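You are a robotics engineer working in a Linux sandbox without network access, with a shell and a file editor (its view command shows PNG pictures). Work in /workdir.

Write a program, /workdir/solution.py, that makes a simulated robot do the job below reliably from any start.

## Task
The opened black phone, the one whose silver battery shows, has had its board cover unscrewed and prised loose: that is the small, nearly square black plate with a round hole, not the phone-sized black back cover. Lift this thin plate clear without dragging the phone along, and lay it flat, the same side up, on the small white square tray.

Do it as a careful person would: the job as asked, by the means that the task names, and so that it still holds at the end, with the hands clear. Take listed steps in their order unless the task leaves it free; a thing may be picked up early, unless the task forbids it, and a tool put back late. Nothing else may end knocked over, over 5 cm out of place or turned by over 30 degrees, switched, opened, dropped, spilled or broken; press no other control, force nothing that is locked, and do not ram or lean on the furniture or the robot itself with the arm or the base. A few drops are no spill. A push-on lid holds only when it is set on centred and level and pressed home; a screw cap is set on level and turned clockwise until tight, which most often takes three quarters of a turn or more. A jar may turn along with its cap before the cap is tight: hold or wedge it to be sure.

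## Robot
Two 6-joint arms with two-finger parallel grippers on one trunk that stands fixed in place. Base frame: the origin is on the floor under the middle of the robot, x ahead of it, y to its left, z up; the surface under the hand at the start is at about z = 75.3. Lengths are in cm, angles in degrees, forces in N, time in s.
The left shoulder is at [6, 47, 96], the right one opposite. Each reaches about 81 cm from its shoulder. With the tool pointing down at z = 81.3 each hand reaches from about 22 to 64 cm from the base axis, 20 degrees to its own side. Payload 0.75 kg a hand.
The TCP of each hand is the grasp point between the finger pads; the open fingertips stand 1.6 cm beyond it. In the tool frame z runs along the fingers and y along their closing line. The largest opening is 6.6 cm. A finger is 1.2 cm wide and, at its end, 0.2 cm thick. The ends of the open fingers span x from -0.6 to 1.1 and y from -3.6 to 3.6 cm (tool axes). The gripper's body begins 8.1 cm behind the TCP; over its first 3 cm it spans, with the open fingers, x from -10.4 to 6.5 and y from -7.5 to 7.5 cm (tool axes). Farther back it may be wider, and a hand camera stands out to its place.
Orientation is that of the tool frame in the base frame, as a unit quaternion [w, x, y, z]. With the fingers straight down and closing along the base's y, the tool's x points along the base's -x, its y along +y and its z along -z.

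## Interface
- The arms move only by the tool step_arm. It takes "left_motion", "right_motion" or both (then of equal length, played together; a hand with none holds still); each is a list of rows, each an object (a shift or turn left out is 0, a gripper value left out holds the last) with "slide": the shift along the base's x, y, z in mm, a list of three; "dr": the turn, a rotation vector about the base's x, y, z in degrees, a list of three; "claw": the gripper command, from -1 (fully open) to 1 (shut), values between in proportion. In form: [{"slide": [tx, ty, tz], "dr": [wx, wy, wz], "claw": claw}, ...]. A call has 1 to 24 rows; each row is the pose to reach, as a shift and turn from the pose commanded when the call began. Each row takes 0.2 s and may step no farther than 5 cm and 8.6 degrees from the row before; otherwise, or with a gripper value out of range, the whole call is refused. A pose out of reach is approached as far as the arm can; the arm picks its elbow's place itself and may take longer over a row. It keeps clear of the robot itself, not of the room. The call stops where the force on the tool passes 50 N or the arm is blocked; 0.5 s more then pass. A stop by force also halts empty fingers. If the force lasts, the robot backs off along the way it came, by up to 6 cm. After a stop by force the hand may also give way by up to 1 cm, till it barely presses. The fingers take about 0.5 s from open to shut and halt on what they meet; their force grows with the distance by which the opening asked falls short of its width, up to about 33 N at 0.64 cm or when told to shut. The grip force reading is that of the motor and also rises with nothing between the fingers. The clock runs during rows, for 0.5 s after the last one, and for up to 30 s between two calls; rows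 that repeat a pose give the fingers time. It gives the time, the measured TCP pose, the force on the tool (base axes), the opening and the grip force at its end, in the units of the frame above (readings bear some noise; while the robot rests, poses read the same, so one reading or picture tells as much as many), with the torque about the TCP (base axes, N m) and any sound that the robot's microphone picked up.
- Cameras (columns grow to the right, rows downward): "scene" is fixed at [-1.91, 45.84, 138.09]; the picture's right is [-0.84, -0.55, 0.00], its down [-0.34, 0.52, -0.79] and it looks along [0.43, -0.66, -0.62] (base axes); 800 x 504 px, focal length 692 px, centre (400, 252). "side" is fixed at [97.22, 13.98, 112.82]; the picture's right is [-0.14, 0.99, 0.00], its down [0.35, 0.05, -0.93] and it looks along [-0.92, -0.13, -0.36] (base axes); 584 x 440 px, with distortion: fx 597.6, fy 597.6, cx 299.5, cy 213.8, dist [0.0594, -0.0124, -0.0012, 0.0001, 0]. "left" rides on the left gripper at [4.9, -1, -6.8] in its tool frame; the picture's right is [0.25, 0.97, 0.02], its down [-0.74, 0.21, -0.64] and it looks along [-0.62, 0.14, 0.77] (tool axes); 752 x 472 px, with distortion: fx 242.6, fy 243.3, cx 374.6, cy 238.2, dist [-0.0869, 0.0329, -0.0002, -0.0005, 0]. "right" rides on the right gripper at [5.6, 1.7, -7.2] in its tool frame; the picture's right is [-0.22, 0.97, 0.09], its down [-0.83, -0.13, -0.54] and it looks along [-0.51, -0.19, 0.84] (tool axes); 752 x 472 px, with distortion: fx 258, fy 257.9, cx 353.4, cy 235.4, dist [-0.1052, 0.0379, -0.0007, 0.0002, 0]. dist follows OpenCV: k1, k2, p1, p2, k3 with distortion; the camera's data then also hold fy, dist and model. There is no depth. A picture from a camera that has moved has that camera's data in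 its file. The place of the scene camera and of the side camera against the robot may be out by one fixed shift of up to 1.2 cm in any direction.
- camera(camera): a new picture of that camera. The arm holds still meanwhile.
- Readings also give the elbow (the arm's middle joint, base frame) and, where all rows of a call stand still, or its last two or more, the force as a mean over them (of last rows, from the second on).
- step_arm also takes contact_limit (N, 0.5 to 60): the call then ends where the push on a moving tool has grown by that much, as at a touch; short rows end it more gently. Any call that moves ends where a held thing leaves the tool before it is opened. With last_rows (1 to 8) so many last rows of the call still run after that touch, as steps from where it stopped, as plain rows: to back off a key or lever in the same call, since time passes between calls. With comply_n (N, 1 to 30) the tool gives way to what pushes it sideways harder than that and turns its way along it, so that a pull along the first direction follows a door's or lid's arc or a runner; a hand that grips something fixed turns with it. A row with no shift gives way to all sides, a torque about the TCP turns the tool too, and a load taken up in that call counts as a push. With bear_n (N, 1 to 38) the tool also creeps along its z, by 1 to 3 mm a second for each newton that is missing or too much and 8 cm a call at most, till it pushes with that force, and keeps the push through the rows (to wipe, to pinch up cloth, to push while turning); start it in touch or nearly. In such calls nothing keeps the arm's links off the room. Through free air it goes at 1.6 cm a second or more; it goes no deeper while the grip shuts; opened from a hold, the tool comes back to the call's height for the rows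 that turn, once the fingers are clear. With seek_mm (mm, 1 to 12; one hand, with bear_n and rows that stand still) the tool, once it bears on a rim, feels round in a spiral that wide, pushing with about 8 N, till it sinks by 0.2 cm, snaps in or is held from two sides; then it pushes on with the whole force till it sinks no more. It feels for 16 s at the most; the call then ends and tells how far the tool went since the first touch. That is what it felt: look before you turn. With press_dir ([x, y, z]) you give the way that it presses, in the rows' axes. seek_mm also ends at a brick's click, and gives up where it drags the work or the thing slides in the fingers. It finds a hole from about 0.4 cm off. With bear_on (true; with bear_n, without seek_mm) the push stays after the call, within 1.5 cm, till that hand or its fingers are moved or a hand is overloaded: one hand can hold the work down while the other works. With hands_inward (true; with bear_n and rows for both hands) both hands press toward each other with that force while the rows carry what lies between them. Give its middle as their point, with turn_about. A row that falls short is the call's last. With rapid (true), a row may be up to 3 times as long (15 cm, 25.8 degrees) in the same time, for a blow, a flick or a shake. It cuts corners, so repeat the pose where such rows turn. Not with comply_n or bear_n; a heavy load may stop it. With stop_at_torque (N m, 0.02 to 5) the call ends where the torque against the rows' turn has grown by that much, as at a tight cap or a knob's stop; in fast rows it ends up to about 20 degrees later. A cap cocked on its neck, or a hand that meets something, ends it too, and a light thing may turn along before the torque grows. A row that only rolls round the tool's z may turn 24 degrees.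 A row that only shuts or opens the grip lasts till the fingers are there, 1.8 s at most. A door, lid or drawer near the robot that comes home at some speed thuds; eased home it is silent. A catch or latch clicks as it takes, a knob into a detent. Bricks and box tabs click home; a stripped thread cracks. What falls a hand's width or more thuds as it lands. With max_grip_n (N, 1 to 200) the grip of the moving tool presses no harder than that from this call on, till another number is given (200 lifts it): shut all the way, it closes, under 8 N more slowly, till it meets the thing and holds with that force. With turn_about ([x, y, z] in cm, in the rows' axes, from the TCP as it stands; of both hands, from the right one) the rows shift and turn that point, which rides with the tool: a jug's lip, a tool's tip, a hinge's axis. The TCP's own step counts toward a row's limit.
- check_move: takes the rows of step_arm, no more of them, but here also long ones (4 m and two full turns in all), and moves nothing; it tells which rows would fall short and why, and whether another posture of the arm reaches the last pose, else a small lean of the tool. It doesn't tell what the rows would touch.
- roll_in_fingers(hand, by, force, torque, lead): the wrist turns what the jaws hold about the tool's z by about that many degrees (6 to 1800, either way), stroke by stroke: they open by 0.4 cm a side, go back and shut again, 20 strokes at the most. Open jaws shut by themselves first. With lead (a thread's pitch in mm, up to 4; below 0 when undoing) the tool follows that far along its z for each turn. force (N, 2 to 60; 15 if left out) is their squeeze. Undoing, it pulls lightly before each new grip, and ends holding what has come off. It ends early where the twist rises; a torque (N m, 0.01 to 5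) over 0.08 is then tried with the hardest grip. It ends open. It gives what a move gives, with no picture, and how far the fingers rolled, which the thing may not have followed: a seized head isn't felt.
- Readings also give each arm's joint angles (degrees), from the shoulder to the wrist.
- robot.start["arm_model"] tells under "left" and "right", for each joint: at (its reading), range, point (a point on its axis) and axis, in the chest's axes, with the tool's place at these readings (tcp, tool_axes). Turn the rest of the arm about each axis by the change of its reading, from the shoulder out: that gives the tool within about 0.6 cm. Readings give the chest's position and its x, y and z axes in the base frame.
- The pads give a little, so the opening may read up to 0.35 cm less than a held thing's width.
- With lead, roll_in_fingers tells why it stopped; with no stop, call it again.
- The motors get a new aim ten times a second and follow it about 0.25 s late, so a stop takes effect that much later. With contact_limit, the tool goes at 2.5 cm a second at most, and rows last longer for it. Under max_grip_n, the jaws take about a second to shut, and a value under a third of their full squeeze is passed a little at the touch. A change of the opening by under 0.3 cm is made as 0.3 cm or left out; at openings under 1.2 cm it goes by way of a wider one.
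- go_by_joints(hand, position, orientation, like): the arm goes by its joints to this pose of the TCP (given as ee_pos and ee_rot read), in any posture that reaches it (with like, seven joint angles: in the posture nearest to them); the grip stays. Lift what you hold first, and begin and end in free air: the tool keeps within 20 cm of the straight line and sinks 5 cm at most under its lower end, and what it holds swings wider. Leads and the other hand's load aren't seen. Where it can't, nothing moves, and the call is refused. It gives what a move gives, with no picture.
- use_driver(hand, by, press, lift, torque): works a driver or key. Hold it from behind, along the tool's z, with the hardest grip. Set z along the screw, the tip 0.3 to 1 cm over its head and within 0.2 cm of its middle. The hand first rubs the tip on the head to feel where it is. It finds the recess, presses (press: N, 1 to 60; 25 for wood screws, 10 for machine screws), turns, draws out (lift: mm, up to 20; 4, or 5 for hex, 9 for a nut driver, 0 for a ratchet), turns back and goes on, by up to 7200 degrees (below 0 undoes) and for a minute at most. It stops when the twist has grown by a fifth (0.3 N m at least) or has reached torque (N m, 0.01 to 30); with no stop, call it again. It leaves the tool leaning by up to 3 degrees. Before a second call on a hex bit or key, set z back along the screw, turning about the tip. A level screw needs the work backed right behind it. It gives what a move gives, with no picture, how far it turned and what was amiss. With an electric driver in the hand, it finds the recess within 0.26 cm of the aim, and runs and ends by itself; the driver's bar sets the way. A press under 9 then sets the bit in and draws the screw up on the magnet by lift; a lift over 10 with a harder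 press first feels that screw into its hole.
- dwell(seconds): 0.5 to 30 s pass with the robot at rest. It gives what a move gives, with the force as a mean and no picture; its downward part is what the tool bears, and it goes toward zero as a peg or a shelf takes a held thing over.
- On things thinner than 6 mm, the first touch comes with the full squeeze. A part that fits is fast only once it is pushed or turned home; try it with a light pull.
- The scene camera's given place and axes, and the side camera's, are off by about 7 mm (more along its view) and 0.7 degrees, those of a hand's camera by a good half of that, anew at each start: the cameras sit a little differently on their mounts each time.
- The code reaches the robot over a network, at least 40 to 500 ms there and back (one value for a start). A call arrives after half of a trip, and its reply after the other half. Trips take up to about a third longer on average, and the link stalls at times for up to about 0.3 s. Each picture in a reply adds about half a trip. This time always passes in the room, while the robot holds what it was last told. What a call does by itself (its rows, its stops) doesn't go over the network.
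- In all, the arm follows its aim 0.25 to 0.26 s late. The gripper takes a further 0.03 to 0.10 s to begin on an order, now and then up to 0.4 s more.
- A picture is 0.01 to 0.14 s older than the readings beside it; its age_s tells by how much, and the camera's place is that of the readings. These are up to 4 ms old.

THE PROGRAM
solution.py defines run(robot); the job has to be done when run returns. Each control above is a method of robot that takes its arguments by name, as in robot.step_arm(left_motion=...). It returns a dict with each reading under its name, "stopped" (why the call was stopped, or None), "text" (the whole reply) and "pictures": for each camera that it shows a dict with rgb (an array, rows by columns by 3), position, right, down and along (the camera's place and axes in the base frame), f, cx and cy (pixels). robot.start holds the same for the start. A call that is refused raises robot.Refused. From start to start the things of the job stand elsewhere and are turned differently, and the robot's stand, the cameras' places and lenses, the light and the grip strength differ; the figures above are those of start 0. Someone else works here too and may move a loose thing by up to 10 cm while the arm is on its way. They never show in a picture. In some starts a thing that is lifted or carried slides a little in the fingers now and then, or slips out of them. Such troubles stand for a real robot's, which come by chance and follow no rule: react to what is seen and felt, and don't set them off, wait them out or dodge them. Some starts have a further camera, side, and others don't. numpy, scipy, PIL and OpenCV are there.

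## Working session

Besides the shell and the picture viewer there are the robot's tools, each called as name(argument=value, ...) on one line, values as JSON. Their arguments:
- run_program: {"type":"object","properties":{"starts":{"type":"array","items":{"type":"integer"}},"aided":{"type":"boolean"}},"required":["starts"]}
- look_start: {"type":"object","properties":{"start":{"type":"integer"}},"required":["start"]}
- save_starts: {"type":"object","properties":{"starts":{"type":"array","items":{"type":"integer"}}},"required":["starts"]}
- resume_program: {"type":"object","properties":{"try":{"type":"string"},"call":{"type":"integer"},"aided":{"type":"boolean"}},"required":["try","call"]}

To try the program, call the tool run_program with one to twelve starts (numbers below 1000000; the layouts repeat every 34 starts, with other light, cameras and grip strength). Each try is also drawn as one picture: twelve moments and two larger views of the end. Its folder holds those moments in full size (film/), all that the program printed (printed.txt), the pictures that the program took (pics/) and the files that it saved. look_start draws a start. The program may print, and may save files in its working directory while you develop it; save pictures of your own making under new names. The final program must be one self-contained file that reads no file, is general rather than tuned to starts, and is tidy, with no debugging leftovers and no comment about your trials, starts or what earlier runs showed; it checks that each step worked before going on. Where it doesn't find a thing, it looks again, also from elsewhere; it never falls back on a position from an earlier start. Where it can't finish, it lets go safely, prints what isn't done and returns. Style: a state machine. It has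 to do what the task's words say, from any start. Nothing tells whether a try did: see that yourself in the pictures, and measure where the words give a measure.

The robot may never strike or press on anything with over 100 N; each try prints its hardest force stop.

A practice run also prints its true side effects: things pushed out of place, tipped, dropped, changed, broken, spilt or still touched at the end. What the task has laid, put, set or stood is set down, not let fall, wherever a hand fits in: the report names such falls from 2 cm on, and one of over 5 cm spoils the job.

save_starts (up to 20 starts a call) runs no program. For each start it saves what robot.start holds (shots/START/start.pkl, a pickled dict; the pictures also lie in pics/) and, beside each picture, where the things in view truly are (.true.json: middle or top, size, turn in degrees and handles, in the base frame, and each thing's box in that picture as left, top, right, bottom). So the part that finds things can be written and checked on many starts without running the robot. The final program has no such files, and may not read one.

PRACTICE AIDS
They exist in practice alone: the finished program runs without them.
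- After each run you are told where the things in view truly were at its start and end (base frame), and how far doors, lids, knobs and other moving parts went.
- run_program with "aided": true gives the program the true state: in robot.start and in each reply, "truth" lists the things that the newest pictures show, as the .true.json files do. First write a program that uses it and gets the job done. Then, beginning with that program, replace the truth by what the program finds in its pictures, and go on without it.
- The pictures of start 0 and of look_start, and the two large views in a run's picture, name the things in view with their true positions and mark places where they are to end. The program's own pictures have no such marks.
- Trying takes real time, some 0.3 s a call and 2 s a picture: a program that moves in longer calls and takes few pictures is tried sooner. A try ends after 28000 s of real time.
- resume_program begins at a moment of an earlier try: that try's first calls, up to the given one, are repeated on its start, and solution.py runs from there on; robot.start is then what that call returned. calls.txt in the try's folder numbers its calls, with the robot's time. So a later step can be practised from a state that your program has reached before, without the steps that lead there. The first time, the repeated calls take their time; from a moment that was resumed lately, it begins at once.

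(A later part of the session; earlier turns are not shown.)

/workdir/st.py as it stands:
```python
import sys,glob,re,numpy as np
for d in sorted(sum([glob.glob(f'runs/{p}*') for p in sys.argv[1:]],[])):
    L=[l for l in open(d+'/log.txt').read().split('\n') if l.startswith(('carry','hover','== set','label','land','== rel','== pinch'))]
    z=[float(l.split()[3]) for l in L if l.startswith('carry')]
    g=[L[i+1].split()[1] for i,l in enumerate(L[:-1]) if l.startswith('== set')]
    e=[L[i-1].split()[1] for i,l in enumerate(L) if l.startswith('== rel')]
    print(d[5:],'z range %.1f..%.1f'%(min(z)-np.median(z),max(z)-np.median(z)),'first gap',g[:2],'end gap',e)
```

run_program(starts=[73,123,78,106,102,114,94,95,93,98,99,100])

```text
start 73: the program ran to its end; ended at 130 s after 97 calls; force stops 0; side effects: none; picture: runs/016_start73/film.png
truly, at the start (base frame, cm): board cover middle [35.5, 9.3, 76.1], turned 92.0 degrees; battery tray middle [43.3, -12.6, 75.5], turned -37.0 degrees; phone battery middle [41.1, 9.0, 75.9], turned 92.0 degrees; open phone middle [39.9, 8.9, 75.6], turned 92.0 degrees; speaker cover middle [46.3, 9.2, 76.0], turned 92.0 degrees; screw dish middle [54.5, 11.9, 76.1], turned 56.0 degrees; phone middle [59.6, -22.7, 79.3], turned 104.0 degrees; phone middle [60.1, -23.7, 79.4], turned 104.0 degrees; phone middle [60.9, -24.2, 79.4], turned 104.0 degrees; phone middle [61.4, -25.1, 79.4], turned 104.0 degrees; phone frame middle [62.2, -25.7, 79.5], turned 104.0 degrees; wrist strap middle [61.9, -10.9, 76.2], its own corners [[69.2, -11.8, 76.1], [69.1, -9.9, 76.1], [69.1, -9.9, 76.0], [69.2, -11.9, 76.0]], 54% lying open; phone middle [64.4, -26.6, 78.9], turned 104.0 degrees; phone middle [64.5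, -27.5, 79.5], turned 104.0 degrees; phone screen middle [65.0, -27.9, 79.4], turned 103.0 degrees; wrist strap middle [62.9, -8.7, 76.1], its own corners [[69.2, -11.2, 75.7], [69.7, -9.1, 75.7], [69.7, -9.1, 75.5], [69.2, -11.2, 75.5]], 61% lying open
truly, at the end (base frame, cm): board cover middle [43.5, -12.5, 75.7], turned 83.0 degrees; battery tray middle [43.4, -12.6, 75.5], turned -37.0 degrees; wrist strap middle [61.9, -10.9, 76.2], its own corners [[69.2, -11.8, 76.1], [69.1, -9.9, 76.1], [69.1, -9.9, 76.0], [69.2, -11.9, 76.0]], 54% lying open; phone middle [59.6, -22.7, 79.3], turned 104.0 degrees; phone middle [60.1, -23.7, 79.4], turned 104.0 degrees; wrist strap middle [62.9, -8.7, 76.1], its own corners [[69.2, -11.2, 75.7], [69.7, -9.1, 75.7], [69.7, -9.1, 75.5], [69.2, -11.2, 75.5]], 61% lying open; phone middle [60.9, -24.2, 79.4], turned 104.0 degrees; key tag middle [63.9, -11.5, 75.6], turned to -0.3 degrees (shut -85.0, open 85.0); phone middle [61.4, -25.1, 79.4], turned 104.0 degrees; phone frame middle [62.2, -25.7, 79.5], turned 104.0 degrees; bottle cap middle [47.1, 58.9, 88.9], turned 59.0 degrees; speaker cover middle [46.2, 9.2, 76.0], turned 92.0 degrees; phone battery middle [40.9, 9.0, 75.9], turned 92.0 degrees; open phone middle [39.7, 9.0, 75.6], turned 92.0 degrees; back cover middle [64.6, 1.1, 75.8], turned -139.0 degrees; phone middle [64.4, -26.6, 78.9], turned 104.0 degrees
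truly, parts that move: key tag turns from -85 (shut) to 85 (open) degrees: -0.3 at the start, -0.3 to -0.3 on the way, -0.3 at the end; batteries drawer slides from 0 (shut) to 90 (open) mm: 0 at the start, 0 to 0 on the way, 0 at the end; boards drawer slides from 0 (shut) to 90 (open) mm: 0 at the start, 0 to 0 on the way, 0 at the end; swivel cap turns from 0 (shut) to 360 (open) degrees: 0 at the start, 0 to 0 on the way, 0 at the end; chain link turns from -85 (shut) to 85 (open) degrees: 0.1 at the start, 0.1 to 0.1 on the way, 0.1 at the end; chain link turns from -85 (shut) to 85 (open) degrees: 0 at the start, 0 to 0 on the way, 0 at the end; chain link turns from -85 (shut) to 85 (open) degrees: 0.1 at the start, 0 to 0.1 on the way, 0 at the end; chain link turns from -85 (shut) to 85 (open) degrees: -0 at the start, -0 to -0 on the way, -0 at the end
Done: the board cover lies flat on the tray.

start 123: the program ran to its end; ended at 179 s after 120 calls; force stops 0; side effects: none; picture: runs/016_start123/film.png
truly, at the start (base frame, cm): board cover middle [42.4, 9.7, 76.7], turned 84.0 degrees; battery tray middle [46.6, -16.8, 76.0], turned -40.0 degrees; open phone middle [46.6, 8.7, 76.2], turned 84.0 degrees; phone battery middle [47.8, 8.6, 76.5], turned 84.0 degrees; speaker cover middle [53.1, 8.0, 76.5], turned 84.0 degrees; phone middle [58.9, -28.4, 79.9], turned 118.0 degrees; phone middle [59.5, -29.3, 80.0], turned 118.0 degrees; phone middle [60.4, -29.8, 80.0], turned 118.0 degrees; phone middle [61.0, -30.6, 80.0], turned 118.0 degrees; screw dish middle [61.1, 15.2, 76.7], turned 48.0 degrees; phone frame middle [61.8, -31.2, 80.0], turned 118.0 degrees; phone middle [62.9, -31.7, 79.6], turned 118.0 degrees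; phone middle [64.1, -31.9, 79.5], turned 117.0 degrees; phone middle [64.3, -32.8, 80.1], turned 117.0 degrees; phone screen middle [64.7, -33.1, 79.8], turned 116.0 degrees; phone middle [65.0, -33.8, 79.9], turned 118.0 degrees
truly, at the end (base frame, cm): board cover middle [46.7, -17.0, 76.3], turned 82.0 degrees; battery tray middle [46.7, -17.2, 76.0], turned -36.0 degrees; phone middle [58.9, -28.4, 79.9], turned 118.0 degrees; phone middle [59.5, -29.3, 80.0], turned 118.0 degrees; phone middle [60.4, -29.8, 80.0], turned 118.0 degrees; wrist strap middle [65.4, -14.2, 76.8], its own corners [[72.5, -16.2, 76.7], [72.7, -14.2, 76.7], [72.7, -14.2, 76.5], [72.5, -16.2, 76.5]], 54% lying open; phone middle [61.0, -30.6, 80.0], turned 118.0 degrees; phone frame middle [61.8, -31.2, 80.0], turned 118.0 degrees; wrist strap middle [66.7, -12.1, 76.6], its own corners [[72.7, -15.5, 76.2], [73.4, -13.5, 76.2], [73.4, -13.5, 76.1], [72.7, -15.5, 76.1]], 61% lying open; key tag middle [67.3, -15.1, 76.1], turned to -0.3 degrees (shut -85.0, open 85.0); phone middle [62.9, -31.7, 79.6], turned 118.0 degrees; phone middle [64.1, -31.9, 79.5], turned 117.0 degrees; phone middle [64.3, -32.8, 80.1], turned 117.0 degrees; phone screen middle [64.7, -33.1, 79.8], turned 116.0 degrees; phone middle [65.0, -33.8, 79.9], turned 118.0 degrees; key ring middle [73.7, -15.2, 76.2], turned 80.0 degrees
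truly, parts that move: key tag turns from -85 (shut) to 85 (open) degrees: -0.3 at the start, -0.3 to -0.3 on the way, -0.3 at the end; swabs drawer slides from 0 (shut) to 90 (open) mm: 0 at the start, 0 to 0 on the way, 0 at the end; batteries drawer slides from 0 (shut) to 90 (open) mm: 0 at the start, 0 to 0 on the way, 0 at the end; cameras drawer slides from 0 (shut) to 90 (open) mm: 0 at the start, 0 to 0 on the way, 0 at the end; swivel cap turns from 0 (shut) to 360 (open) degrees: 0 at the start, 0 to 0 on the way, 0 at the end; chain link turns from -85 (shut) to 85 (open) degrees: 0.1 at the start, 0.1 to 0.1 on the way, 0.1 at the end
Done: the board cover lies flat on the tray.

start 78: the program ran to its end; ended at 255 s after 204 calls; force stops 0; side effects: none; picture: runs/016_start78/film.png
truly, at the start (base frame, cm): board cover middle [29.1, 12.6, 74.8], turned 89.0 degrees; battery tray middle [30.1, -10.2, 74.1], turned -14.0 degrees; speaker cover middle [39.9, 11.9, 74.6], turned 89.0 degrees; phone battery middle [34.6, 12.0, 74.5], turned 89.0 degrees; open phone middle [33.4, 12.0, 74.3], turned 89.0 degrees; phone middle [47.8, -26.5, 78.0], turned 149.0 degrees; screw dish middle [51.8, 17.6, 74.7], turned 34.0 degrees; phone middle [48.7, -27.0, 78.1], turned 148.0 degrees; phone middle [49.7, -27.0, 78.0], turned 144.0 degrees; phone middle [50.6, -27.5, 78.1], turned 141.0 degrees; phone frame middle [51.6, -27.6, 78.2], turned 146.0 degrees; phone middle [52.8, -27.4, 77.7], turned 146.0 degrees; phone middle [53.9, -27.1, 77.5], turned 146.0 degrees; phone middle [54.5, -27.8, 78.1], turned 145.0 degrees; phone screen middle [55.0, -27.8, 78.0], turned 144.0 degrees; phone middle [55.6, -28.3, 78.0], turned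 146.0 degrees
truly, at the end (base frame, cm): board cover middle [30.4, -10.2, 74.3], turned 166.0 degrees; battery tray middle [30.1, -10.2, 74.1], turned -14.0 degrees; phone battery middle [34.5, 12.1, 74.5], turned 89.0 degrees; open phone middle [33.3, 12.1, 74.3], turned 89.0 degrees; speaker cover middle [39.8, 12.0, 74.6], turned 89.0 degrees; wrist strap middle [54.4, -9.0, 74.9], its own corners [[61.6, -10.3, 74.8], [61.6, -8.3, 74.8], [61.6, -8.3, 74.6], [61.6, -10.3, 74.6]], 54% lying open; wrist strap middle [55.5, -6.8, 74.7], its own corners [[61.7, -9.6, 74.3], [62.3, -7.5, 74.3], [62.3, -7.5, 74.2], [61.7, -9.6, 74.2]], 61% lying open; phone middle [47.8, -26.5, 78.0], turned 149.0 degrees; key tag middle [56.3, -9.7, 74.2], turned to -0.3 degrees (shut -85.0, open 85.0); phone middle [48.7, -27.0, 78.1], turned 148.0 degrees; phone middle [49.7, -27.0, 78.0], turned 144.0 degrees; phone middle [50.6, -27.5, 78.1], turned 141.0 degrees; phone frame middle [51.6, -27.6, 78.2], turned 146.0 degrees; back cover middle [57.7, 2.9, 74.5], turned -142.0 degrees; phone middle [52.8, -27.4, 77.7], turned 146.0 degrees; distilled water bottle middle [46.6, 57.1, 80.9], turned 99.0 degrees
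truly, parts that move: swivel cap turns from 0 (shut) to 360 (open) degrees: 0 at the start, 0 to 0 on the way, 0 at the end; key tag turns from -85 (shut) to 85 (open) degrees: -0.3 at the start, -0.3 to -0.3 on the way, -0.3 at the end
The step 'carry' was cut short: stopped in row 6 (right hand): the held thing left the tool; the commanded pose is now the measured one
The step 'carry' was cut short: stopped in row 8 (right hand): the held thing left the tool; the commanded pose is now the measured one
Done: the board cover lies flat on the tray.

start 106: the program ran to its end; ended at 398 s after 298 calls; force stops 0; side effects: none; picture: runs/016_start106/film.png
truly, at the start (base frame, cm): board cover middle [30.7, 10.2, 76.3], turned 96.0 degrees; battery tray middle [34.4, -11.1, 75.6], turned 132.0 degrees; phone battery middle [36.2, 10.2, 76.1], turned 96.0 degrees; open phone middle [35.0, 10.1, 75.8], turned 96.0 degrees; speaker cover middle [41.5, 10.8, 76.2], turned 96.0 degrees; phone middle [54.8, -23.2, 79.5], turned 133.0 degrees; phone middle [55.6, -23.9, 79.6], turned 132.0 degrees; phone middle [56.5, -24.2, 79.6], turned 131.0 degrees; screw dish middle [49.4, 15.2, 76.3], turned 90.0 degrees; phone middle [57.3, -24.9, 79.6], turned 129.0 degrees; phone frame middle [58.2, -25.3, 79.7], turned 131.0 degrees; phone middle [59.3, -25.5, 79.2], turned 132.0 degrees; phone middle [60.9, -26.2, 79.7], turned 127.0 degrees; phone middle [60.5, -25.4, 79.1], turned 132.0 degrees; phone screen middle [61.4, -26.4, 79.5], turned 130.0 degrees; phone middle [61.8, -27.0, 79.5], turned 131.0 degrees
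truly, at the end (base frame, cm): board cover middle [34.3, -11.3, 75.9], turned 130.0 degrees; battery tray middle [34.4, -11.2, 75.6], turned 129.0 degrees; bottle cap middle [36.7, 56.7, 89.1], turned 90.0 degrees; phone battery middle [35.7, 10.4, 76.1], turned 95.0 degrees; open phone middle [34.5, 10.3, 75.8], turned 95.0 degrees; speaker cover middle [41.0, 10.9, 76.2], turned 95.0 degrees; wrist strap middle [58.1, -8.5, 76.4], its own corners [[65.5, -9.0, 76.3], [65.3, -7.0, 76.3], [65.3, -7.0, 76.2], [65.5, -9.0, 76.2]], 54% lying open; phone middle [54.8, -23.2, 79.5], turned 133.0 degrees; wrist strap middle [59.0, -6.2, 76.3], its own corners [[65.5, -8.3, 75.9], [65.8, -6.2, 75.9], [65.8, -6.2, 75.7], [65.5, -8.3, 75.7]], 61% lying open; phone middle [55.6, -23.9, 79.6], turned 132.0 degrees; distilled water bottle middle [36.7, 56.7, 82.5], turned 90.0 degrees; key tag middle [60.1, -9.0, 75.8], turned to -0.3 degrees (shut -85.0, open 85.0); phone middle [56.5, -24.2, 79.6], turned 131.0 degrees; phone middle [57.3, -24.9, 79.6], turned 129.0 degrees; phone frame middle [58.2, -25.3, 79.7], turned 131.0 degrees; screw dish middle [49.4, 15.2, 76.3], turned 90.0 degrees
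truly, parts that move: key tag turns from -85 (shut) to 85 (open) degrees: -0.3 at the start, -0.3 to -0.3 on the way, -0.3 at the end; batteries drawer slides from 0 (shut) to 90 (open) mm: 0 at the start, 0 to 0 on the way, 0 at the end; bath lid turns from 0 (shut) to 100 (open) degrees: -0 at the start, -0 to -0 on the way, -0 at the end; swabs drawer slides from 0 (shut) to 90 (open) mm: -0 at the start, -0 to -0 on the way, -0 at the end; boards drawer slides from 0 (shut) to 90 (open) mm: 0 at the start, 0 to 0 on the way, 0 at the end; cameras drawer slides from 0 (shut) to 90 (open) mm: 0 at the start, 0 to 0 on the way, 0 at the end; chain link turns from -85 (shut) to 85 (open) degrees: 0 at the start, 0 to 0 on the way, 0 at the end; chain link turns from -85 (shut) to 85 (open) degrees: 0.1 at the start, 0.1 to 0.1 on the way, 0.1 at the end
The step 'carry' was cut short: stopped in row 5 (right hand): the held thing left the tool; the commanded pose is now the measured one
The step 'touch' was cut short: the hand bears on something
The step 'carry' was cut short: stopped in row 13 (left hand): the held thing left the tool; the commanded pose is now the measured one
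The step 'carry' was cut short: stopped in row 5 (right hand): the held thing left the tool; the commanded pose is now the measured one
Done: the board cover lies flat on the tray.

start 102: the program ran to its end; ended at 115 s after 87 calls; force stops 0; side effects: none; picture: runs/016_start102/film.png
truly, at the start (base frame, cm): board cover middle [38.5, 6.4, 76.1], turned 88.0 degrees; battery tray middle [42.5, -6.8, 75.4], turned 11.0 degrees; open phone middle [42.8, 5.7, 75.6], turned 88.0 degrees; phone battery middle [44.0, 5.7, 75.9], turned 88.0 degrees; speaker cover middle [49.3, 5.4, 75.9], turned 88.0 degrees; wrist strap middle [63.1, -15.9, 76.2], its own corners [[70.3, -17.5, 76.1], [70.4, -15.5, 76.1], [70.4, -15.5, 75.9], [70.3, -17.5, 75.9]], 54% lying open; wrist strap middle [64.3, -13.8, 76.0], its own corners [[70.4, -16.8, 75.6], [71.1, -14.7, 75.6], [71.0, -14.7, 75.5], [70.4, -16.8, 75.5]], 61% lying open; phone middle [54.4, -39.2, 79.3], turned 165.0 degrees; key tag middle [65.0, -16.7, 75.5], turned to -0.3 degrees (shut -85.0, open 85.0); phone middle [55.4, -39.2, 79.4], turned 165.0 degrees; phone middle [56.3, -38.8, 79.3], turned 162.0 degrees; phone middle [57.3, -38.9, 79.4], turned 156.0 degrees; screw dish middle [56.1, 7.5, 76.1], turned 110.0 degrees; phone frame middle [58.2, -38.5, 79.4], turned 156.0 degrees; phone middle [60.1, -37.2, 78.8], turned 162.0 degrees; phone middle [60.9, -37.5, 79.4], turned 161.0 degrees
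truly, at the end (base frame, cm): board cover middle [42.5, -6.9, 75.7], turned 71.0 degrees; battery tray middle [42.6, -6.8, 75.4], turned 11.0 degrees; phone battery middle [43.9, 5.7, 75.9], turned 88.0 degrees; speaker cover middle [49.2, 5.5, 75.9], turned 88.0 degrees; open phone middle [42.7, 5.8, 75.6], turned 88.0 degrees; screw dish middle [56.1, 7.5, 76.1], turned 110.0 degrees; wrist strap middle [63.1, -15.9, 76.2], its own corners [[70.3, -17.5, 76.1], [70.4, -15.5, 76.1], [70.4, -15.5, 75.9], [70.3, -17.5, 75.9]], 54% lying open; wrist strap middle [64.3, -13.8, 76.0], its own corners [[70.4, -16.8, 75.6], [71.1, -14.7, 75.6], [71.0, -14.7, 75.5], [70.4, -16.8, 75.5]], 61% lying open; back cover middle [66.8, -4.1, 75.8], turned -143.0 degrees; bottle cap middle [52.4, 55.4, 88.9], turned 96.0 degrees; key tag middle [65.0, -16.7, 75.5], turned to -0.3 degrees (shut -85.0, open 85.0); distilled water bottle middle [52.4, 55.4, 82.3], turned 96.0 degrees; key ring middle [71.4, -16.4, 75.6], turned 84.0 degrees; swabs drawer middle [32.9, 76.1, 87.5], slid to 0.0 (shut 0.0, open 9.0); black screwdriver middle [73.9, 7.2, 76.1], turned -62.0 degrees; swivel cap middle [70.5, 13.6, 76.1], turned to 0.0 degrees (shut 0.0, open 360.0)
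truly, parts that move: key tag turns from -85 (shut) to 85 (open) degrees: -0.3 at the start, -0.3 to -0.3 on the way, -0.3 at the end; swabs drawer slides from 0 (shut) to 90 (open) mm: 0 at the start, 0 to 0 on the way, 0 at the end; batteries drawer slides from 0 (shut) to 90 (open) mm: 0 at the start, 0 to 0 on the way, 0 at the end; cameras drawer slides from 0 (shut) to 90 (open) mm: 0 at the start, 0 to 0 on the way, 0 at the end; swivel cap turns from 0 (shut) to 360 (open) degrees: 0 at the start, 0 to 0 on the way, 0 at the end; chain link turns from -85 (shut) to 85 (open) degrees: -0 at the start, -0 to -0 on the way, -0 at the end; chain link turns from -85 (shut) to 85 (open) degrees: 0.1 at the start, 0.1 to 0.1 on the way, 0.1 at the end
Done: the board cover lies flat on the tray.

start 114: the program ran to its end; ended at 429 s after 323 calls; force stops 0; side effects: none; picture: runs/016_start114/film.png
truly, at the start (base frame, cm): board cover middle [31.9, 12.8, 75.0], turned 89.0 degrees; battery tray middle [29.9, -10.7, 74.4], turned 123.0 degrees; phone middle [55.1, -20.7, 78.3], turned 122.0 degrees; phone battery middle [37.4, 12.2, 74.8], turned 89.0 degrees; open phone middle [36.2, 12.2, 74.6], turned 89.0 degrees; phone middle [55.4, -21.8, 78.4], turned 122.0 degrees; phone middle [56.1, -22.5, 78.3], turned 122.0 degrees; phone middle [56.4, -23.5, 78.4], turned 122.0 degrees; speaker cover middle [42.7, 12.1, 74.9], turned 89.0 degrees; phone frame middle [57.1, -24.3, 78.3], turned 122.0 degrees; phone middle [58.1, -25.1, 78.0], turned 122.0 degrees; phone middle [59.0, -26.5, 78.4], turned 122.0 degrees; phone middle [59.1, -25.6, 77.8], turned 122.0 degrees; screw dish middle [46.9, 21.2, 75.0], turned 65.0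 degrees; phone screen middle [59.4, -26.9, 78.1], turned 121.0 degrees; phone middle [59.5, -27.7, 78.3], turned 122.0 degrees
truly, at the end (base frame, cm): board cover middle [30.0, -10.6, 74.6], turned 124.0 degrees; battery tray middle [29.9, -10.7, 74.4], turned 123.0 degrees; bottle cap middle [46.4, 54.7, 87.9], turned 61.0 degrees; open phone middle [35.9, 12.3, 74.6], turned 89.0 degrees; phone battery middle [37.1, 12.3, 74.8], turned 89.0 degrees; speaker cover middle [42.4, 12.2, 74.9], turned 89.0 degrees; wrist strap middle [57.1, -8.9, 75.2], its own corners [[64.3, -10.2, 75.0], [64.4, -8.2, 75.0], [64.4, -8.2, 74.9], [64.3, -10.2, 74.9]], 54% lying open; phone middle [55.4, -21.8, 78.4], turned 122.0 degrees; wrist strap middle [58.2, -6.7, 75.0], its own corners [[64.4, -9.5, 74.6], [65.0, -7.4, 74.6], [65.0, -7.4, 74.4], [64.4, -9.5, 74.4]], 61% lying open; phone middle [56.1, -22.5, 78.3], turned 122.0 degrees; distilled water bottle middle [46.4, 54.7, 81.2], turned 61.0 degrees; phone middle [56.4, -23.5, 78.4], turned 122.0 degrees; phone frame middle [57.1, -24.3, 78.3], turned 122.0 degrees; back cover middle [60.5, 3.0, 74.7], turned -142.0 degrees; phone middle [58.1, -25.1, 78.0], turned 122.0 degrees; phone middle [59.1, -25.6, 77.8], turned 122.0 degrees
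truly, parts that move: key tag turns from -85 (shut) to 85 (open) degrees: -0.3 at the start, -0.3 to -0.3 on the way, -0.3 at the end; batteries drawer slides from 0 (shut) to 90 (open) mm: 0 at the start, 0 to 0 on the way, 0 at the end; swabs drawer slides from 0 (shut) to 90 (open) mm: -0 at the start, -0 to -0 on the way, -0 at the end; boards drawer slides from 0 (shut) to 90 (open) mm: 0 at the start, 0 to 0 on the way, 0 at the end; start key slides from 0 (shut) to 2 (open) mm: -0 at the start, -0 to -0 on the way, -0 at the end; bath lid turns from 0 (shut) to 100 (open) degrees: -0 at the start, -0 to -0 on the way, -0 at the end; swivel cap turns from 0 (shut) to 360 (open) degrees: 0 at the start, 0 to 0 on the way, -0 at the end; swivel cap turns from 0 (shut) to 360 (open) degrees: -0 at the start, -0 to -0 on the way, -0 at the end
The step 'lift' was cut short: stopped in row 2 (right hand): the held thing left the tool; the commanded pose is now the measured one
The step 'touch' was cut short: the hand bears on something
The step 'carry' was cut short: stopped in row 7 (left hand): the held thing left the tool; the commanded pose is now the measured one
The step 'carry' was cut short: stopped in row 8 (right hand): the held thing left the tool; the commanded pose is now the measured one
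Done: the board cover lies flat on the tray.

start 94: the program ran to its end; ended at 130 s after 106 calls; force stops 0; side effects: none; picture: runs/016_start94/film.png
truly, at the start (base frame, cm): board cover middle [30.8, 8.0, 75.7], turned 95.0 degrees; battery tray middle [25.1, -12.2, 75.1], turned 137.0 degrees; phone middle [56.0, -25.5, 79.0], turned 134.0 degrees; speaker cover middle [41.6, 8.5, 75.6], turned 95.0 degrees; phone middle [56.8, -26.2, 79.1], turned 134.0 degrees; phone battery middle [36.4, 8.0, 75.5], turned 95.0 degrees; phone middle [57.7, -26.4, 79.0], turned 134.0 degrees; open phone middle [35.2, 7.9, 75.3], turned 95.0 degrees; phone middle [58.5, -27.1, 79.1], turned 134.0 degrees; screw dish middle [49.6, 13.6, 75.8], turned 84.0 degrees; phone frame middle [59.5, -27.4, 79.1], turned 134.0 degrees; phone middle [60.7, -27.6, 78.7], turned 134.0 degrees; phone middle [62.2, -28.3, 79.1], turned 134.0 degrees; phone middle [61.8, -27.5, 78.5], turned 134.0 degrees; phone screen middle [62.8, -28.5, 79.0], turned 132.0 degrees; phone middle [63.2, -29.1, 79.0], turned 134.0 degrees
truly, at the end (base frame, cm): board cover middle [25.3, -12.1, 75.3], turned 136.0 degrees; battery tray middle [25.0, -12.4, 75.1], turned 136.0 degrees; bottle cap middle [42.5, 50.8, 88.6], turned 112.0 degrees; distilled water bottle middle [42.5, 50.8, 81.9], turned 112.0 degrees; open phone middle [35.1, 7.9, 75.3], turned 95.0 degrees; phone battery middle [36.3, 8.0, 75.5], turned 95.0 degrees; speaker cover middle [41.6, 8.5, 75.6], turned 95.0 degrees; phone middle [56.8, -26.2, 79.1], turned 134.0 degrees; wrist strap middle [58.1, -10.9, 75.9], its own corners [[65.5, -11.4, 75.8], [65.3, -9.5, 75.7], [65.3, -9.5, 75.6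], [65.4, -11.4, 75.6]], 54% lying open; phone middle [57.7, -26.4, 79.0], turned 134.0 degrees; wrist strap middle [59.0, -8.6, 75.7], its own corners [[65.5, -10.7, 75.3], [65.9, -8.6, 75.3], [65.8, -8.6, 75.2], [65.5, -10.8, 75.2]], 61% lying open; batteries drawer middle [27.6, 77.4, 87.2], slid to 0.0 (shut 0.0, open 9.0); phone middle [58.5, -27.1, 79.1], turned 134.0 degrees; key tag middle [60.1, -11.4, 75.2], turned to -0.3 degrees (shut -85.0, open 85.0); phone frame middle [59.5, -27.4, 79.1], turned 134.0 degrees; bath lid middle [47.5, 75.5, 85.4], turned to -0.0 degrees (shut 0.0, open 100.0)
truly, parts that move: key tag turns from -85 (shut) to 85 (open) degrees: -0.3 at the start, -0.3 to -0.3 on the way, -0.3 at the end; batteries drawer slides from 0 (shut) to 90 (open) mm: 0 at the start, 0 to 0 on the way, 0 at the end; bath lid turns from 0 (shut) to 100 (open) degrees: -0 at the start, -0 to -0 on the way, -0 at the end; swabs drawer slides from 0 (shut) to 90 (open) mm: -0 at the start, -0 to -0 on the way, -0 at the end; swivel cap turns from 0 (shut) to 360 (open) degrees: 0 at the start, 0 to 0 on the way, 0 at the end
Done: the board cover lies flat on the tray.

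start 95: the program ran to its end; ended at 162 s after 123 calls; force stops 0; side effects: none; picture: runs/016_start95/film.png
truly, at the start (base frame, cm): board cover middle [29.5, 7.1, 75.5], turned 91.0 degrees; battery tray middle [35.5, -26.4, 74.8], turned 94.0 degrees; phone middle [52.0, -27.2, 78.7], turned 137.0 degrees; phone middle [52.7, -28.0, 78.8], turned 136.0 degrees; phone middle [53.6, -28.4, 78.8], turned 136.0 degrees; phone middle [54.3, -29.1, 78.8], turned 135.0 degrees; phone frame middle [55.2, -29.6, 78.9], turned 136.0 degrees; phone middle [56.3, -29.9, 78.4], turned 136.0 degrees; phone middle [57.7, -30.9, 78.9], turned 136.0 degrees; phone battery middle [35.0, 6.7, 75.3], turned 91.0 degrees; phone middle [57.5, -30.0, 78.3], turned 136.0 degrees; open phone middle [33.8, 6.7, 75.0], turned 91.0 degrees; speaker cover middle [40.3, 6.8, 75.3], turned 91.0 degrees; phone screen middle [58.2, -31.1, 78.5], turned 135.0 degrees; phone middle [58.6, -31.7, 78.7], turned 136.0 degrees; phone middle [60.4, -32.8, 78.8], turned 136.0 degrees
truly, at the end (base frame, cm): board cover middle [35.5, -26.5, 75.1], turned 94.0 degrees; battery tray middle [35.4, -26.4, 74.8], turned 94.0 degrees; phone middle [52.0, -27.2, 78.7], turned 137.0 degrees; phone middle [52.7, -28.0, 78.8], turned 136.0 degrees; phone middle [53.6, -28.4, 78.8], turned 136.0 degrees; phone middle [54.3, -29.1, 78.8], turned 135.0 degrees; phone frame middle [55.2, -29.6, 78.9], turned 136.0 degrees; phone middle [56.3, -29.9, 78.4], turned 136.0 degrees; phone middle [57.5, -30.0, 78.3], turned 136.0 degrees; phone middle [57.7, -30.9, 78.9], turned 136.0 degrees; phone screen middle [58.2, -31.1, 78.5], turned 135.0 degrees; bottle cap middle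 [45.1, 55.5, 88.3], turned 91.0 degrees; phone middle [58.6, -31.7, 78.7], turned 136.0 degrees; wrist strap middle [55.5, -13.6, 75.6], its own corners [[62.8, -14.6, 75.5], [62.7, -12.6, 75.5], [62.7, -12.6, 75.3], [62.8, -14.6, 75.4]], 54% lying open; phone middle [60.4, -31.2, 78.8], turned 136.0 degrees; phone middle [60.4, -32.8, 78.8], turned 136.0 degrees
truly, parts that move: key tag turns from -85 (shut) to 85 (open) degrees: -0.3 at the start, -0.3 to -0.3 on the way, -0.3 at the end; swivel cap turns from 0 (shut) to 360 (open) degrees: 0 at the start, 0 to 0 on the way, 0 at the end; batteries drawer slides from 0 (shut) to 90 (open) mm: 0 at the start, 0 to 0 on the way, 0 at the end; swabs drawer slides from 0 (shut) to 90 (open) mm: -0 at the start, -0 to -0 on the way, -0 at the end
Done: the board cover lies flat on the tray.

start 93: the program ran to its end; ended at 200 s after 235 calls; force stops 0; side effects: none; picture: runs/016_start93/film.png
truly, at the start (base frame, cm): board cover middle [44.9, 6.8, 75.5], turned 86.0 degrees; battery tray middle [35.6, -5.7, 74.8], turned 124.0 degrees; phone middle [62.9, -31.3, 78.8], turned 123.0 degrees; phone middle [63.8, -31.7, 78.8], turned 123.0 degrees; phone middle [64.5, -32.5, 78.8], turned 123.0 degrees; phone frame middle [65.4, -32.9, 78.8], turned 123.0 degrees; open phone middle [49.2, 6.0, 75.0], turned 86.0 degrees; phone battery middle [50.4, 5.9, 75.3], turned 86.0 degrees; phone middle [68.0, -34.3, 78.9], turned 123.0 degrees; wrist strap middle [69.0, -16.1, 75.6], its own corners [[76.1, -17.8, 75.5], [76.3, -15.8, 75.5], [76.3, -15.8, 75.3], [76.1, -17.8, 75.4]], 54% lying open; phone middle [68.8, -35.1, 78.7], turned 123.0 degrees; wrist strap middle [70.2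, -14.0, 75.5], its own corners [[76.3, -17.1, 75.1], [76.9, -15.1, 75.0], [76.9, -15.1, 74.9], [76.3, -17.2, 74.9]], 61% lying open; speaker cover middle [55.7, 5.6, 75.3], turned 86.0 degrees; key tag middle [70.9, -16.9, 74.9], turned to -0.3 degrees (shut -85.0, open 85.0); phone middle [70.6, -34.6, 78.8], turned 123.0 degrees; phone middle [70.6, -36.2, 78.8], turned 123.0 degrees
truly, at the end (base frame, cm): board cover middle [35.4, -5.5, 75.1], turned 84.0 degrees; battery tray middle [35.4, -5.5, 74.8], turned 124.0 degrees; open phone middle [49.1, 5.9, 75.0], turned 86.0 degrees; phone battery middle [50.3, 5.9, 75.3], turned 86.0 degrees; speaker cover middle [55.6, 5.5, 75.3], turned 86.0 degrees; screw dish middle [64.0, 7.2, 75.4], turned 133.0 degrees; phone middle [62.3, -30.5, 78.7], turned 123.0 degrees; wrist strap middle [69.0, -16.1, 75.6], its own corners [[76.1, -17.8, 75.5], [76.3, -15.8, 75.5], [76.3, -15.8, 75.3], [76.1, -17.8, 75.4]], 54% lying open; phone middle [62.9, -31.3, 78.8], turned 123.0 degrees; wrist strap middle [70.2, -14.0, 75.5], its own corners [[76.3, -17.1, 75.1], [76.9, -15.1, 75.0], [76.9, -15.1, 74.9], [76.3, -17.2, 74.9]], 61% lying open; phone middle [63.8, -31.7, 78.8], turned 123.0 degrees; key tag middle [70.9, -16.9, 74.9], turned to -0.3 degrees (shut -85.0, open 85.0); phone middle [64.5, -32.5, 78.8], turned 123.0 degrees; phone frame middle [65.4, -32.9, 78.8], turned 123.0 degrees; back cover middle [72.9, -4.4, 75.2], turned -145.0 degrees; phone middle [66.5, -33.3, 78.4], turned 123.0 degrees
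truly, parts that move: key tag turns from -85 (shut) to 85 (open) degrees: -0.3 at the start, -0.3 to -0.3 on the way, -0.3 at the end
Done: the board cover lies flat on the tray.

start 98: the program ran to its end; ended at 167 s after 165 calls; force stops 0; side effects: none; picture: runs/016_start98/film.png
truly, at the start (base frame, cm): board cover middle [37.6, 5.4, 76.4], turned 89.0 degrees; battery tray middle [29.3, -7.2, 75.7], turned 147.0 degrees; phone battery middle [43.1, 4.8, 76.2], turned 89.0 degrees; open phone middle [41.9, 4.8, 75.9], turned 89.0 degrees; speaker cover middle [48.4, 4.7, 76.2], turned 89.0 degrees; screw dish middle [60.0, 7.5, 76.4], turned 147.0 degrees; phone middle [55.5, -33.2, 79.6], turned 145.0 degrees; phone middle [56.4, -33.8, 79.7], turned 145.0 degrees; phone middle [57.4, -34.0, 79.7], turned 145.0 degrees; wrist strap middle [62.7, -16.3, 76.5], its own corners [[69.9, -17.7, 76.4], [70.0, -15.7, 76.4], [70.0, -15.7, 76.3], [69.9, -17.7, 76.3]], 54% lying open; phone middle [58.3, -34.5, 79.7], turned 145.0 degrees; phone frame middle [59.3, -34.8, 79.6], turned 145.0 degrees; wrist strap middle [63.8, -14.1, 76.4], its own corners [[70.0, -17.0, 76.0], [70.6, -14.9, 76.0], [70.6, -14.9, 75.8], [70.0, -17.0, 75.8]], 61% lying open; key tag middle [64.6, -17.0, 75.9], turned to -0.3 degrees (shut -85.0, open 85.0); phone middle [61.7, -34.6, 79.2], turned 145.0 degrees; phone middle [62.2, -35.4, 79.8], turned 145.0 degrees
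truly, at the end (base frame, cm): board cover middle [29.2, -7.3, 76.0], turned 147.0 degrees; battery tray middle [29.3, -7.2, 75.7], turned 147.0 degrees; open phone middle [41.6, 4.8, 75.9], turned 89.0 degrees; phone battery middle [42.8, 4.8, 76.2], turned 89.0 degrees; speaker cover middle [48.1, 4.7, 76.2], turned 89.0 degrees; bottle cap middle [60.1, 48.3, 89.2], turned 104.0 degrees; swabs drawer middle [30.3, 74.9, 87.8], slid to 0.0 (shut 0.0, open 9.0); screw dish middle [60.0, 7.5, 76.4], turned 147.0 degrees; batteries drawer middle [41.9, 74.7, 87.8], slid to 0.0 (shut 0.0, open 9.0); wrist strap middle [62.7, -16.3, 76.5], its own corners [[69.9, -17.7, 76.4], [70.0, -15.7, 76.4], [70.0, -15.7, 76.3], [69.9, -17.7, 76.3]], 54% lying open; distilled water bottle middle [60.1, 48.3, 82.6], turned 104.0 degrees; cameras drawer middle [30.3, 74.9, 82.6], slid to 0.0 (shut 0.0, open 9.0); wrist strap middle [63.8, -14.1, 76.4], its own corners [[70.0, -17.0, 76.0], [70.6, -14.9, 76.0], [70.6, -14.9, 75.8], [70.0, -17.0, 75.8]], 61% lying open; boards drawer middle [41.9, 74.7, 82.6], slid to 0.0 (shut 0.0, open 9.0); back cover middle [66.1, -4.4, 76.1], turned -142.0 degrees; key tag middle [64.6, -17.0, 75.9], turned to -0.3 degrees (shut -85.0, open 85.0)
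truly, parts that move: key tag turns from -85 (shut) to 85 (open) degrees: -0.3 at the start, -0.3 to -0.3 on the way, -0.3 at the end; swabs drawer slides from 0 (shut) to 90 (open) mm: 0 at the start, 0 to 0 on the way, 0 at the end; batteries drawer slides from 0 (shut) to 90 (open) mm: 0 at the start, 0 to 0 on the way, 0 at the end; cameras drawer slides from 0 (shut) to 90 (open) mm: 0 at the start, 0 to 0 on the way, 0 at the end; boards drawer slides from 0 (shut) to 90 (open) mm: 0 at the start, 0 to 0 on the way, 0 at the end; swivel cap turns from 0 (shut) to 360 (open) degrees: 0 at the start, 0 to 0 on the way, 0 at the end
The step 'lift' was cut short: stopped in row 2 (right hand): the held thing left the tool; the commanded pose is now the measured one
Done: the board cover lies flat on the tray.

start 99: the program ran to its end; ended at 120 s after 86 calls; force stops 0; side effects: none; picture: runs/016_start99/film.png
truly, at the start (base frame, cm): board cover middle [46.9, 8.3, 76.6], turned 86.0 degrees; battery tray middle [44.4, -12.5, 76.0], turned 45.0 degrees; open phone middle [51.2, 7.5, 76.1], turned 86.0 degrees; phone battery middle [52.4, 7.5, 76.4], turned 86.0 degrees; speaker cover middle [57.7, 7.1, 76.5], turned 86.0 degrees; screw dish middle [65.4, 12.4, 76.6], turned 103.0 degrees; phone middle [66.9, -28.7, 79.9], turned 130.0 degrees; phone middle [67.8, -29.1, 79.9], turned 130.0 degrees; phone middle [68.4, -29.9, 79.9], turned 130.0 degrees; phone frame middle [69.3, -30.3, 79.9], turned 130.0 degrees; wrist strap middle [71.0, -14.5, 76.7], its own corners [[78.1, -16.2, 76.6], [78.3, -14.3, 76.6], [78.3, -14.3, 76.5], [78.1, -16.2, 76.5]], 54% lying open; wrist strap middle [72.2, -12.4, 76.6], its own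 corners [[78.3, -15.6, 76.2], [79.0, -13.5, 76.2], [79.0, -13.5, 76.0], [78.3, -15.6, 76.0]], 61% lying open; phone middle [71.9, -31.7, 80.0], turned 130.0 degrees; key tag middle [72.9, -15.4, 76.1], turned to -0.3 degrees (shut -85.0, open 85.0); phone middle [72.7, -32.6, 79.8], turned 130.0 degrees; phone middle [74.6, -32.1, 79.9], turned 130.0 degrees
truly, at the end (base frame, cm): board cover middle [44.4, -12.4, 76.2], turned 85.0 degrees; battery tray middle [44.4, -12.4, 76.0], turned 45.0 degrees; open phone middle [51.1, 7.5, 76.1], turned 86.0 degrees; phone battery middle [52.3, 7.5, 76.4], turned 86.0 degrees; speaker cover middle [57.6, 7.1, 76.5], turned 86.0 degrees; wrist strap middle [71.0, -14.5, 76.7], its own corners [[78.1, -16.2, 76.6], [78.3, -14.3, 76.6], [78.3, -14.3, 76.5], [78.1, -16.2, 76.5]], 54% lying open; wrist strap middle [72.2, -12.4, 76.6], its own corners [[78.3, -15.6, 76.2], [79.0, -13.5, 76.2], [79.0, -13.5, 76.0], [78.3, -15.6, 76.0]], 61% lying open; key tag middle [72.9, -15.4, 76.1], turned to -0.3 degrees (shut -85.0, open 85.0); phone middle [68.4, -29.9, 79.9], turned 130.0 degrees; back cover middle [74.9, -2.8, 76.3], turned -145.0 degrees; screw dish middle [65.4, 12.4, 76.6], turned 103.0 degrees; phone middle [71.9, -31.7, 80.0], turned 130.0 degrees; phone middle [72.7, -32.6, 79.8], turned 130.0 degrees; key ring middle [79.3, -15.2, 76.1], turned 82.0 degrees; phone middle [74.6, -32.1, 79.9], turned 130.0 degrees; bottle cap middle [64.4, 56.5, 89.4], turned 83.0 degrees
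truly, parts that move: key tag turns from -85 (shut) to 85 (open) degrees: -0.3 at the start, -0.3 to -0.3 on the way, -0.3 at the end; swabs drawer slides from 0 (shut) to 90 (open) mm: 0 at the start, 0 to 0 on the way, 0 at the end; cameras drawer slides from 0 (shut) to 90 (open) mm: 0 at the start, 0 to 0 on the way, 0 at the end; batteries drawer slides from 0 (shut) to 90 (open) mm: 0 at the start, 0 to 0 on the way, 0 at the end; chain link turns from -85 (shut) to 85 (open) degrees: -0 at the start, -0 to -0 on the way, -0 at the end; chain link turns from -85 (shut) to 85 (open) degrees: 0.1 at the start, 0.1 to 0.1 on the way, 0.1 at the end
Done: the board cover lies flat on the tray.

start 100: the program ran to its end; ended at 110 s after 87 calls; force stops 0; side effects: none; picture: runs/016_start100/film.png
truly, at the start (base frame, cm): board cover middle [33.3, 4.0, 75.3], turned 89.0 degrees; battery tray middle [29.8, -8.3, 74.7], turned -2.0 degrees; phone battery middle [38.7, 3.4, 75.1], turned 89.0 degrees; open phone middle [37.5, 3.4, 74.9], turned 89.0 degrees; speaker cover middle [44.0, 3.2, 75.2], turned 89.0 degrees; screw dish middle [50.2, 3.5, 75.3], turned 75.0 degrees; blue cross screwdriver middle [58.5, 30.4, 75.3], turned -173.0 degrees; orange screwdriver middle [61.0, 24.7, 75.2], turned 180.0 degrees; long brush middle [65.2, 18.3, 75.2], turned 8.0 degrees; blue star screwdriver middle [65.0, 26.4, 75.3], turned 179.0 degrees; phone middle [54.0, -33.7, 78.6], turned 140.0 degrees; back cover middle [61.7, -6.1, 75.0], turned -143.0 degrees; bottle cap middle [45.6, 53.2, 88.2], turned 141.0 degrees; wrist strap middle [58.2, -17.9, 75.5], its own corners [[65.4, -19.3, 75.4], [65.4, -17.3, 75.3], [65.4, -17.3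, 75.2], [65.4, -19.3, 75.2]], 54% lying open; phone middle [54.7, -34.5, 78.7], turned 140.0 degrees; swivel cap middle [71.9, 16.6, 75.4], turned to 0.0 degrees (shut 0.0, open 360.0)
truly, at the end (base frame, cm): board cover middle [30.1, -8.1, 74.9], turned 178.0 degrees; battery tray middle [29.9, -8.2, 74.7], turned -2.0 degrees; open phone middle [37.5, 3.4, 74.9], turned 89.0 degrees; phone battery middle [38.7, 3.3, 75.1], turned 89.0 degrees; speaker cover middle [44.0, 3.2, 75.2], turned 89.0 degrees; bottle cap middle [45.6, 53.2, 88.2], turned 141.0 degrees; screw dish middle [50.2, 3.5, 75.3], turned 75.0 degrees; distilled water bottle middle [45.6, 53.2, 81.5], turned 141.0 degrees; wrist strap middle [58.2, -17.9, 75.5], its own corners [[65.4, -19.3, 75.4], [65.4, -17.3, 75.3], [65.4, -17.3, 75.2], [65.4, -19.3, 75.2]], 54% lying open; wrist strap middle [59.3, -15.7, 75.3], its own corners [[65.5, -18.6, 74.9], [66.1, -16.6, 74.9], [66.1, -16.6, 74.8], [65.5, -18.6, 74.8]], 61% lying open; back cover middle [61.7, -6.1, 75.0], turned -143.0 degrees; batteries drawer middle [38.1, 73.3, 86.8], slid to 0.0 (shut 0.0, open 9.0); key tag middle [60.1, -18.6, 74.8], turned to -0.3 degrees (shut -85.0, open 85.0); boards drawer middle [38.1, 73.3, 81.6], slid to 0.0 (shut 0.0, open 9.0); bath lid middle [57.7, 69.1, 85.0], turned to -0.0 degrees (shut 0.0, open 100.0); key ring middle [66.5, -18.3, 74.9], turned 85.0 degrees
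truly, parts that move: swivel cap turns from 0 (shut) to 360 (open) degrees: 0 at the start, 0 to 0 on the way, 0 at the end; batteries drawer slides from 0 (shut) to 90 (open) mm: 0 at the start, 0 to 0 on the way, 0 at the end; start key slides from 0 (shut) to 2 (open) mm: -0 at the start, -0 to -0 on the way, -0 at the end; boards drawer slides from 0 (shut) to 90 (open) mm: 0 at the start, 0 to 0 on the way, 0 at the end; bath lid turns from 0 (shut) to 100 (open) degrees: -0 at the start, -0 to -0 on the way, -0 at the end; key tag turns from -85 (shut) to 85 (open) degrees: -0.3 at the start, -0.3 to -0.3 on the way, -0.3 at the end; speakers drawer slides from 0 (shut) to 90 (open) mm: 0 at the start, 0 to 0 on the way, 0 at the end
Done: the board cover lies flat on the tray.
```

```bash
cd /workdir && python lg.py 016 s | cut -c1-520; for s in 106 114; do grep -B7 -A3 'bears on' runs/016_start$s/log.txt | cut -c1-100; echo; done; python st.py 016 | tail -14 | cut -c1-200
```

```text
# 016_start100
sur app (r0,0) (r0,0) tou pin 5.20 lif car set rel ins [0.2 0.05 0.37] [-1.91 -0.44 179.63] wit 104.00 Done:
# 016_start102
sur app (r0,15) (r0,15) tou pin 5.22 lif car set rel ins [0.09 0.04 0.35] [-0.09 1.54 -119.81] wit 109.30 Done:
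# 016_start106
sur app (r0,12) (r0,12) tou pin 5.20 lif car !SLIP bac tou !Blocked('the hand bears on something') bac app (l180,0) (l180,0) tou pin 5.20 lif car !SLIP bac app (l0,21) (r180,0) app (r180,0) (r180,0) tou pin 5.20 lif car !SLIP bac tou pin 5.25 lif car set rel ins [0.06 -0.15 0.43] [-0.53 -0.26 -179.77] wit 391.50 w the
# 016_start114
sur app (r0,18) (r0,21) tou pin 5.19 lif !SLIP bac tou bac tou bac tou !Blocked('the hand bears on something') bac app (l180,18) (l180,18) tou pin 5.21 lif car !SLIP bac app (r0,0) (r0,0) tou pin 5.21 lif car !SLIP bac tou pin 5.21 lif car set rel ins [-0.08 0.09 0.36] [-0.04 0.83 -179.75] wit 422.00 w the
# 016_start123
sur app (l0,12) (r0,24) app (r0,24) (r0,27) tou pin 5.20 lif car set rel ins [0.12 -0.18 0.38] [-0.41 0.57 -61.73] wit 172.10 Done:
# 016_start73
sur app (r0,15) (r0,18) tou pin 5.20 lif car set rel ins [-0.02 -0.12 0.39] [0.89 0.78 -60.17] wit 123.30 Done:
# 016_start78
sur app (l180,0) (r0,18) app (r0,18) (r0,15) tou pin 5.21 lif car !SLIP bac app (r0,0) (r0,0) tou pin 5.21 lif car !SLIP bac tou pin 5.21 lif car set rel ins [-0.28 0.01 0.4] [-0.09 1.47 0.04] wit 248.90 w the
# 016_start93
sur app (l180,12) (l180,12) tou bac tou bac tou bac tou pin 5.18 lif car set rel ins [-0.05 -0.03 0.45] [-0.41 -0.25 -39.86] wit 194.80 Done:
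# 016_start94
sur app (r0,27) (r0,18) tou pin 5.20 lif car set rel ins app (r0,30) [0.09 -0.41 0.4] [-3.23 -1. -0.37] wit 118.40 Done:
# 016_start95
sur app (r0,0) (r0,0) tou bac tou pin 5.21 lif car set rel ins [-0.03 0.01 0.41] [-1.22 -0.23 0.34] wit 154.90 Done:
# 016_start98
sur app (r0,9) (r0,9) tou pin 5.18 lif !SLIP bac tou bac tou pin 5.22 lif car set rel ins [-0.02 0.15 0.33] [-0.8 1.33 -0.38] wit 161.20 The s
# 016_start99
sur app (r0,39) (r0,33) tou pin 5.20 lif car set rel ins [-0.07 -0.08 0.46] [-0.76 0.93 -140.12] wit 113.80 Done:
wind True 2.10 0.33
force [14.7, 27.0, -5.2] 80.82
seen [31.2 10.9 76.8 101. 0.8]
== touch 88.40
wind False 2.50 -0.30
hover 2.25 [1.27 0.04 -0.97 -0.39 -1.79] -1.20
force [-7.1, -16.2, 4.2] 80.82
trouble Blocked('the hand bears on something')
== back_off 93.10
wind True 3.20 0.47
force [14.1, 29.8, -2.3] 81.71

wind False 5.00 -0.93
hover 1.09 [-0.14 0.02 -0.01 0.44 0.29] 0.70
force [-11.6, -23.5, 0.4] 77.93
hover 1.09 [0.09 -0.02 -0.07 -0.28 -0.04] 0.40
force [-9.1, -18.7, 3.2] 77.93
hover 1.10 [0.09 -0.02 0.02 -0.19 -0.13] 3.20
hover 1.08 [-0.08 0.06 0.31 0.06 -0.11] 3.20
trouble Blocked('the hand bears on something')
== back_off 145.70
force [-10.0, -20.2, 0.7] 77.66
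force [-8.4, -15.8, -2.3] 78.30

016_start100 z range -0.5..0.2 first gap ['2.33'] end gap ['-0.02']
016_start102 z range -0.1..0.2 first gap ['1.84'] end gap ['0.03']
016_start106 z range -0.5..0.5 first gap ['2.71'] end gap ['-0.16']
016_start114 z range -0.5..0.3 first gap ['1.78'] end gap ['-0.01']
016_start123 z range -0.3..0.3 first gap ['2.12'] end gap ['0.00']
016_start73 z range -0.5..0.1 first gap ['2.13'] end gap ['0.04']
016_start78 z range -0.6..0.2 first gap ['2.08'] end gap ['-0.03']
016_start93 z range -0.2..0.2 first gap ['2.42'] end gap ['-0.09']
016_start94 z range -0.4..0.5 first gap ['2.17'] end gap ['-0.02']
016_start95 z range -0.2..0.2 first gap ['1.97'] end gap ['-0.02']
016_start98 z range -0.3..0.1 first gap ['2.27'] end gap ['0.06']
016_start99 z range -0.2..0.1 first gap ['2.54'] end gap ['0.08']
```

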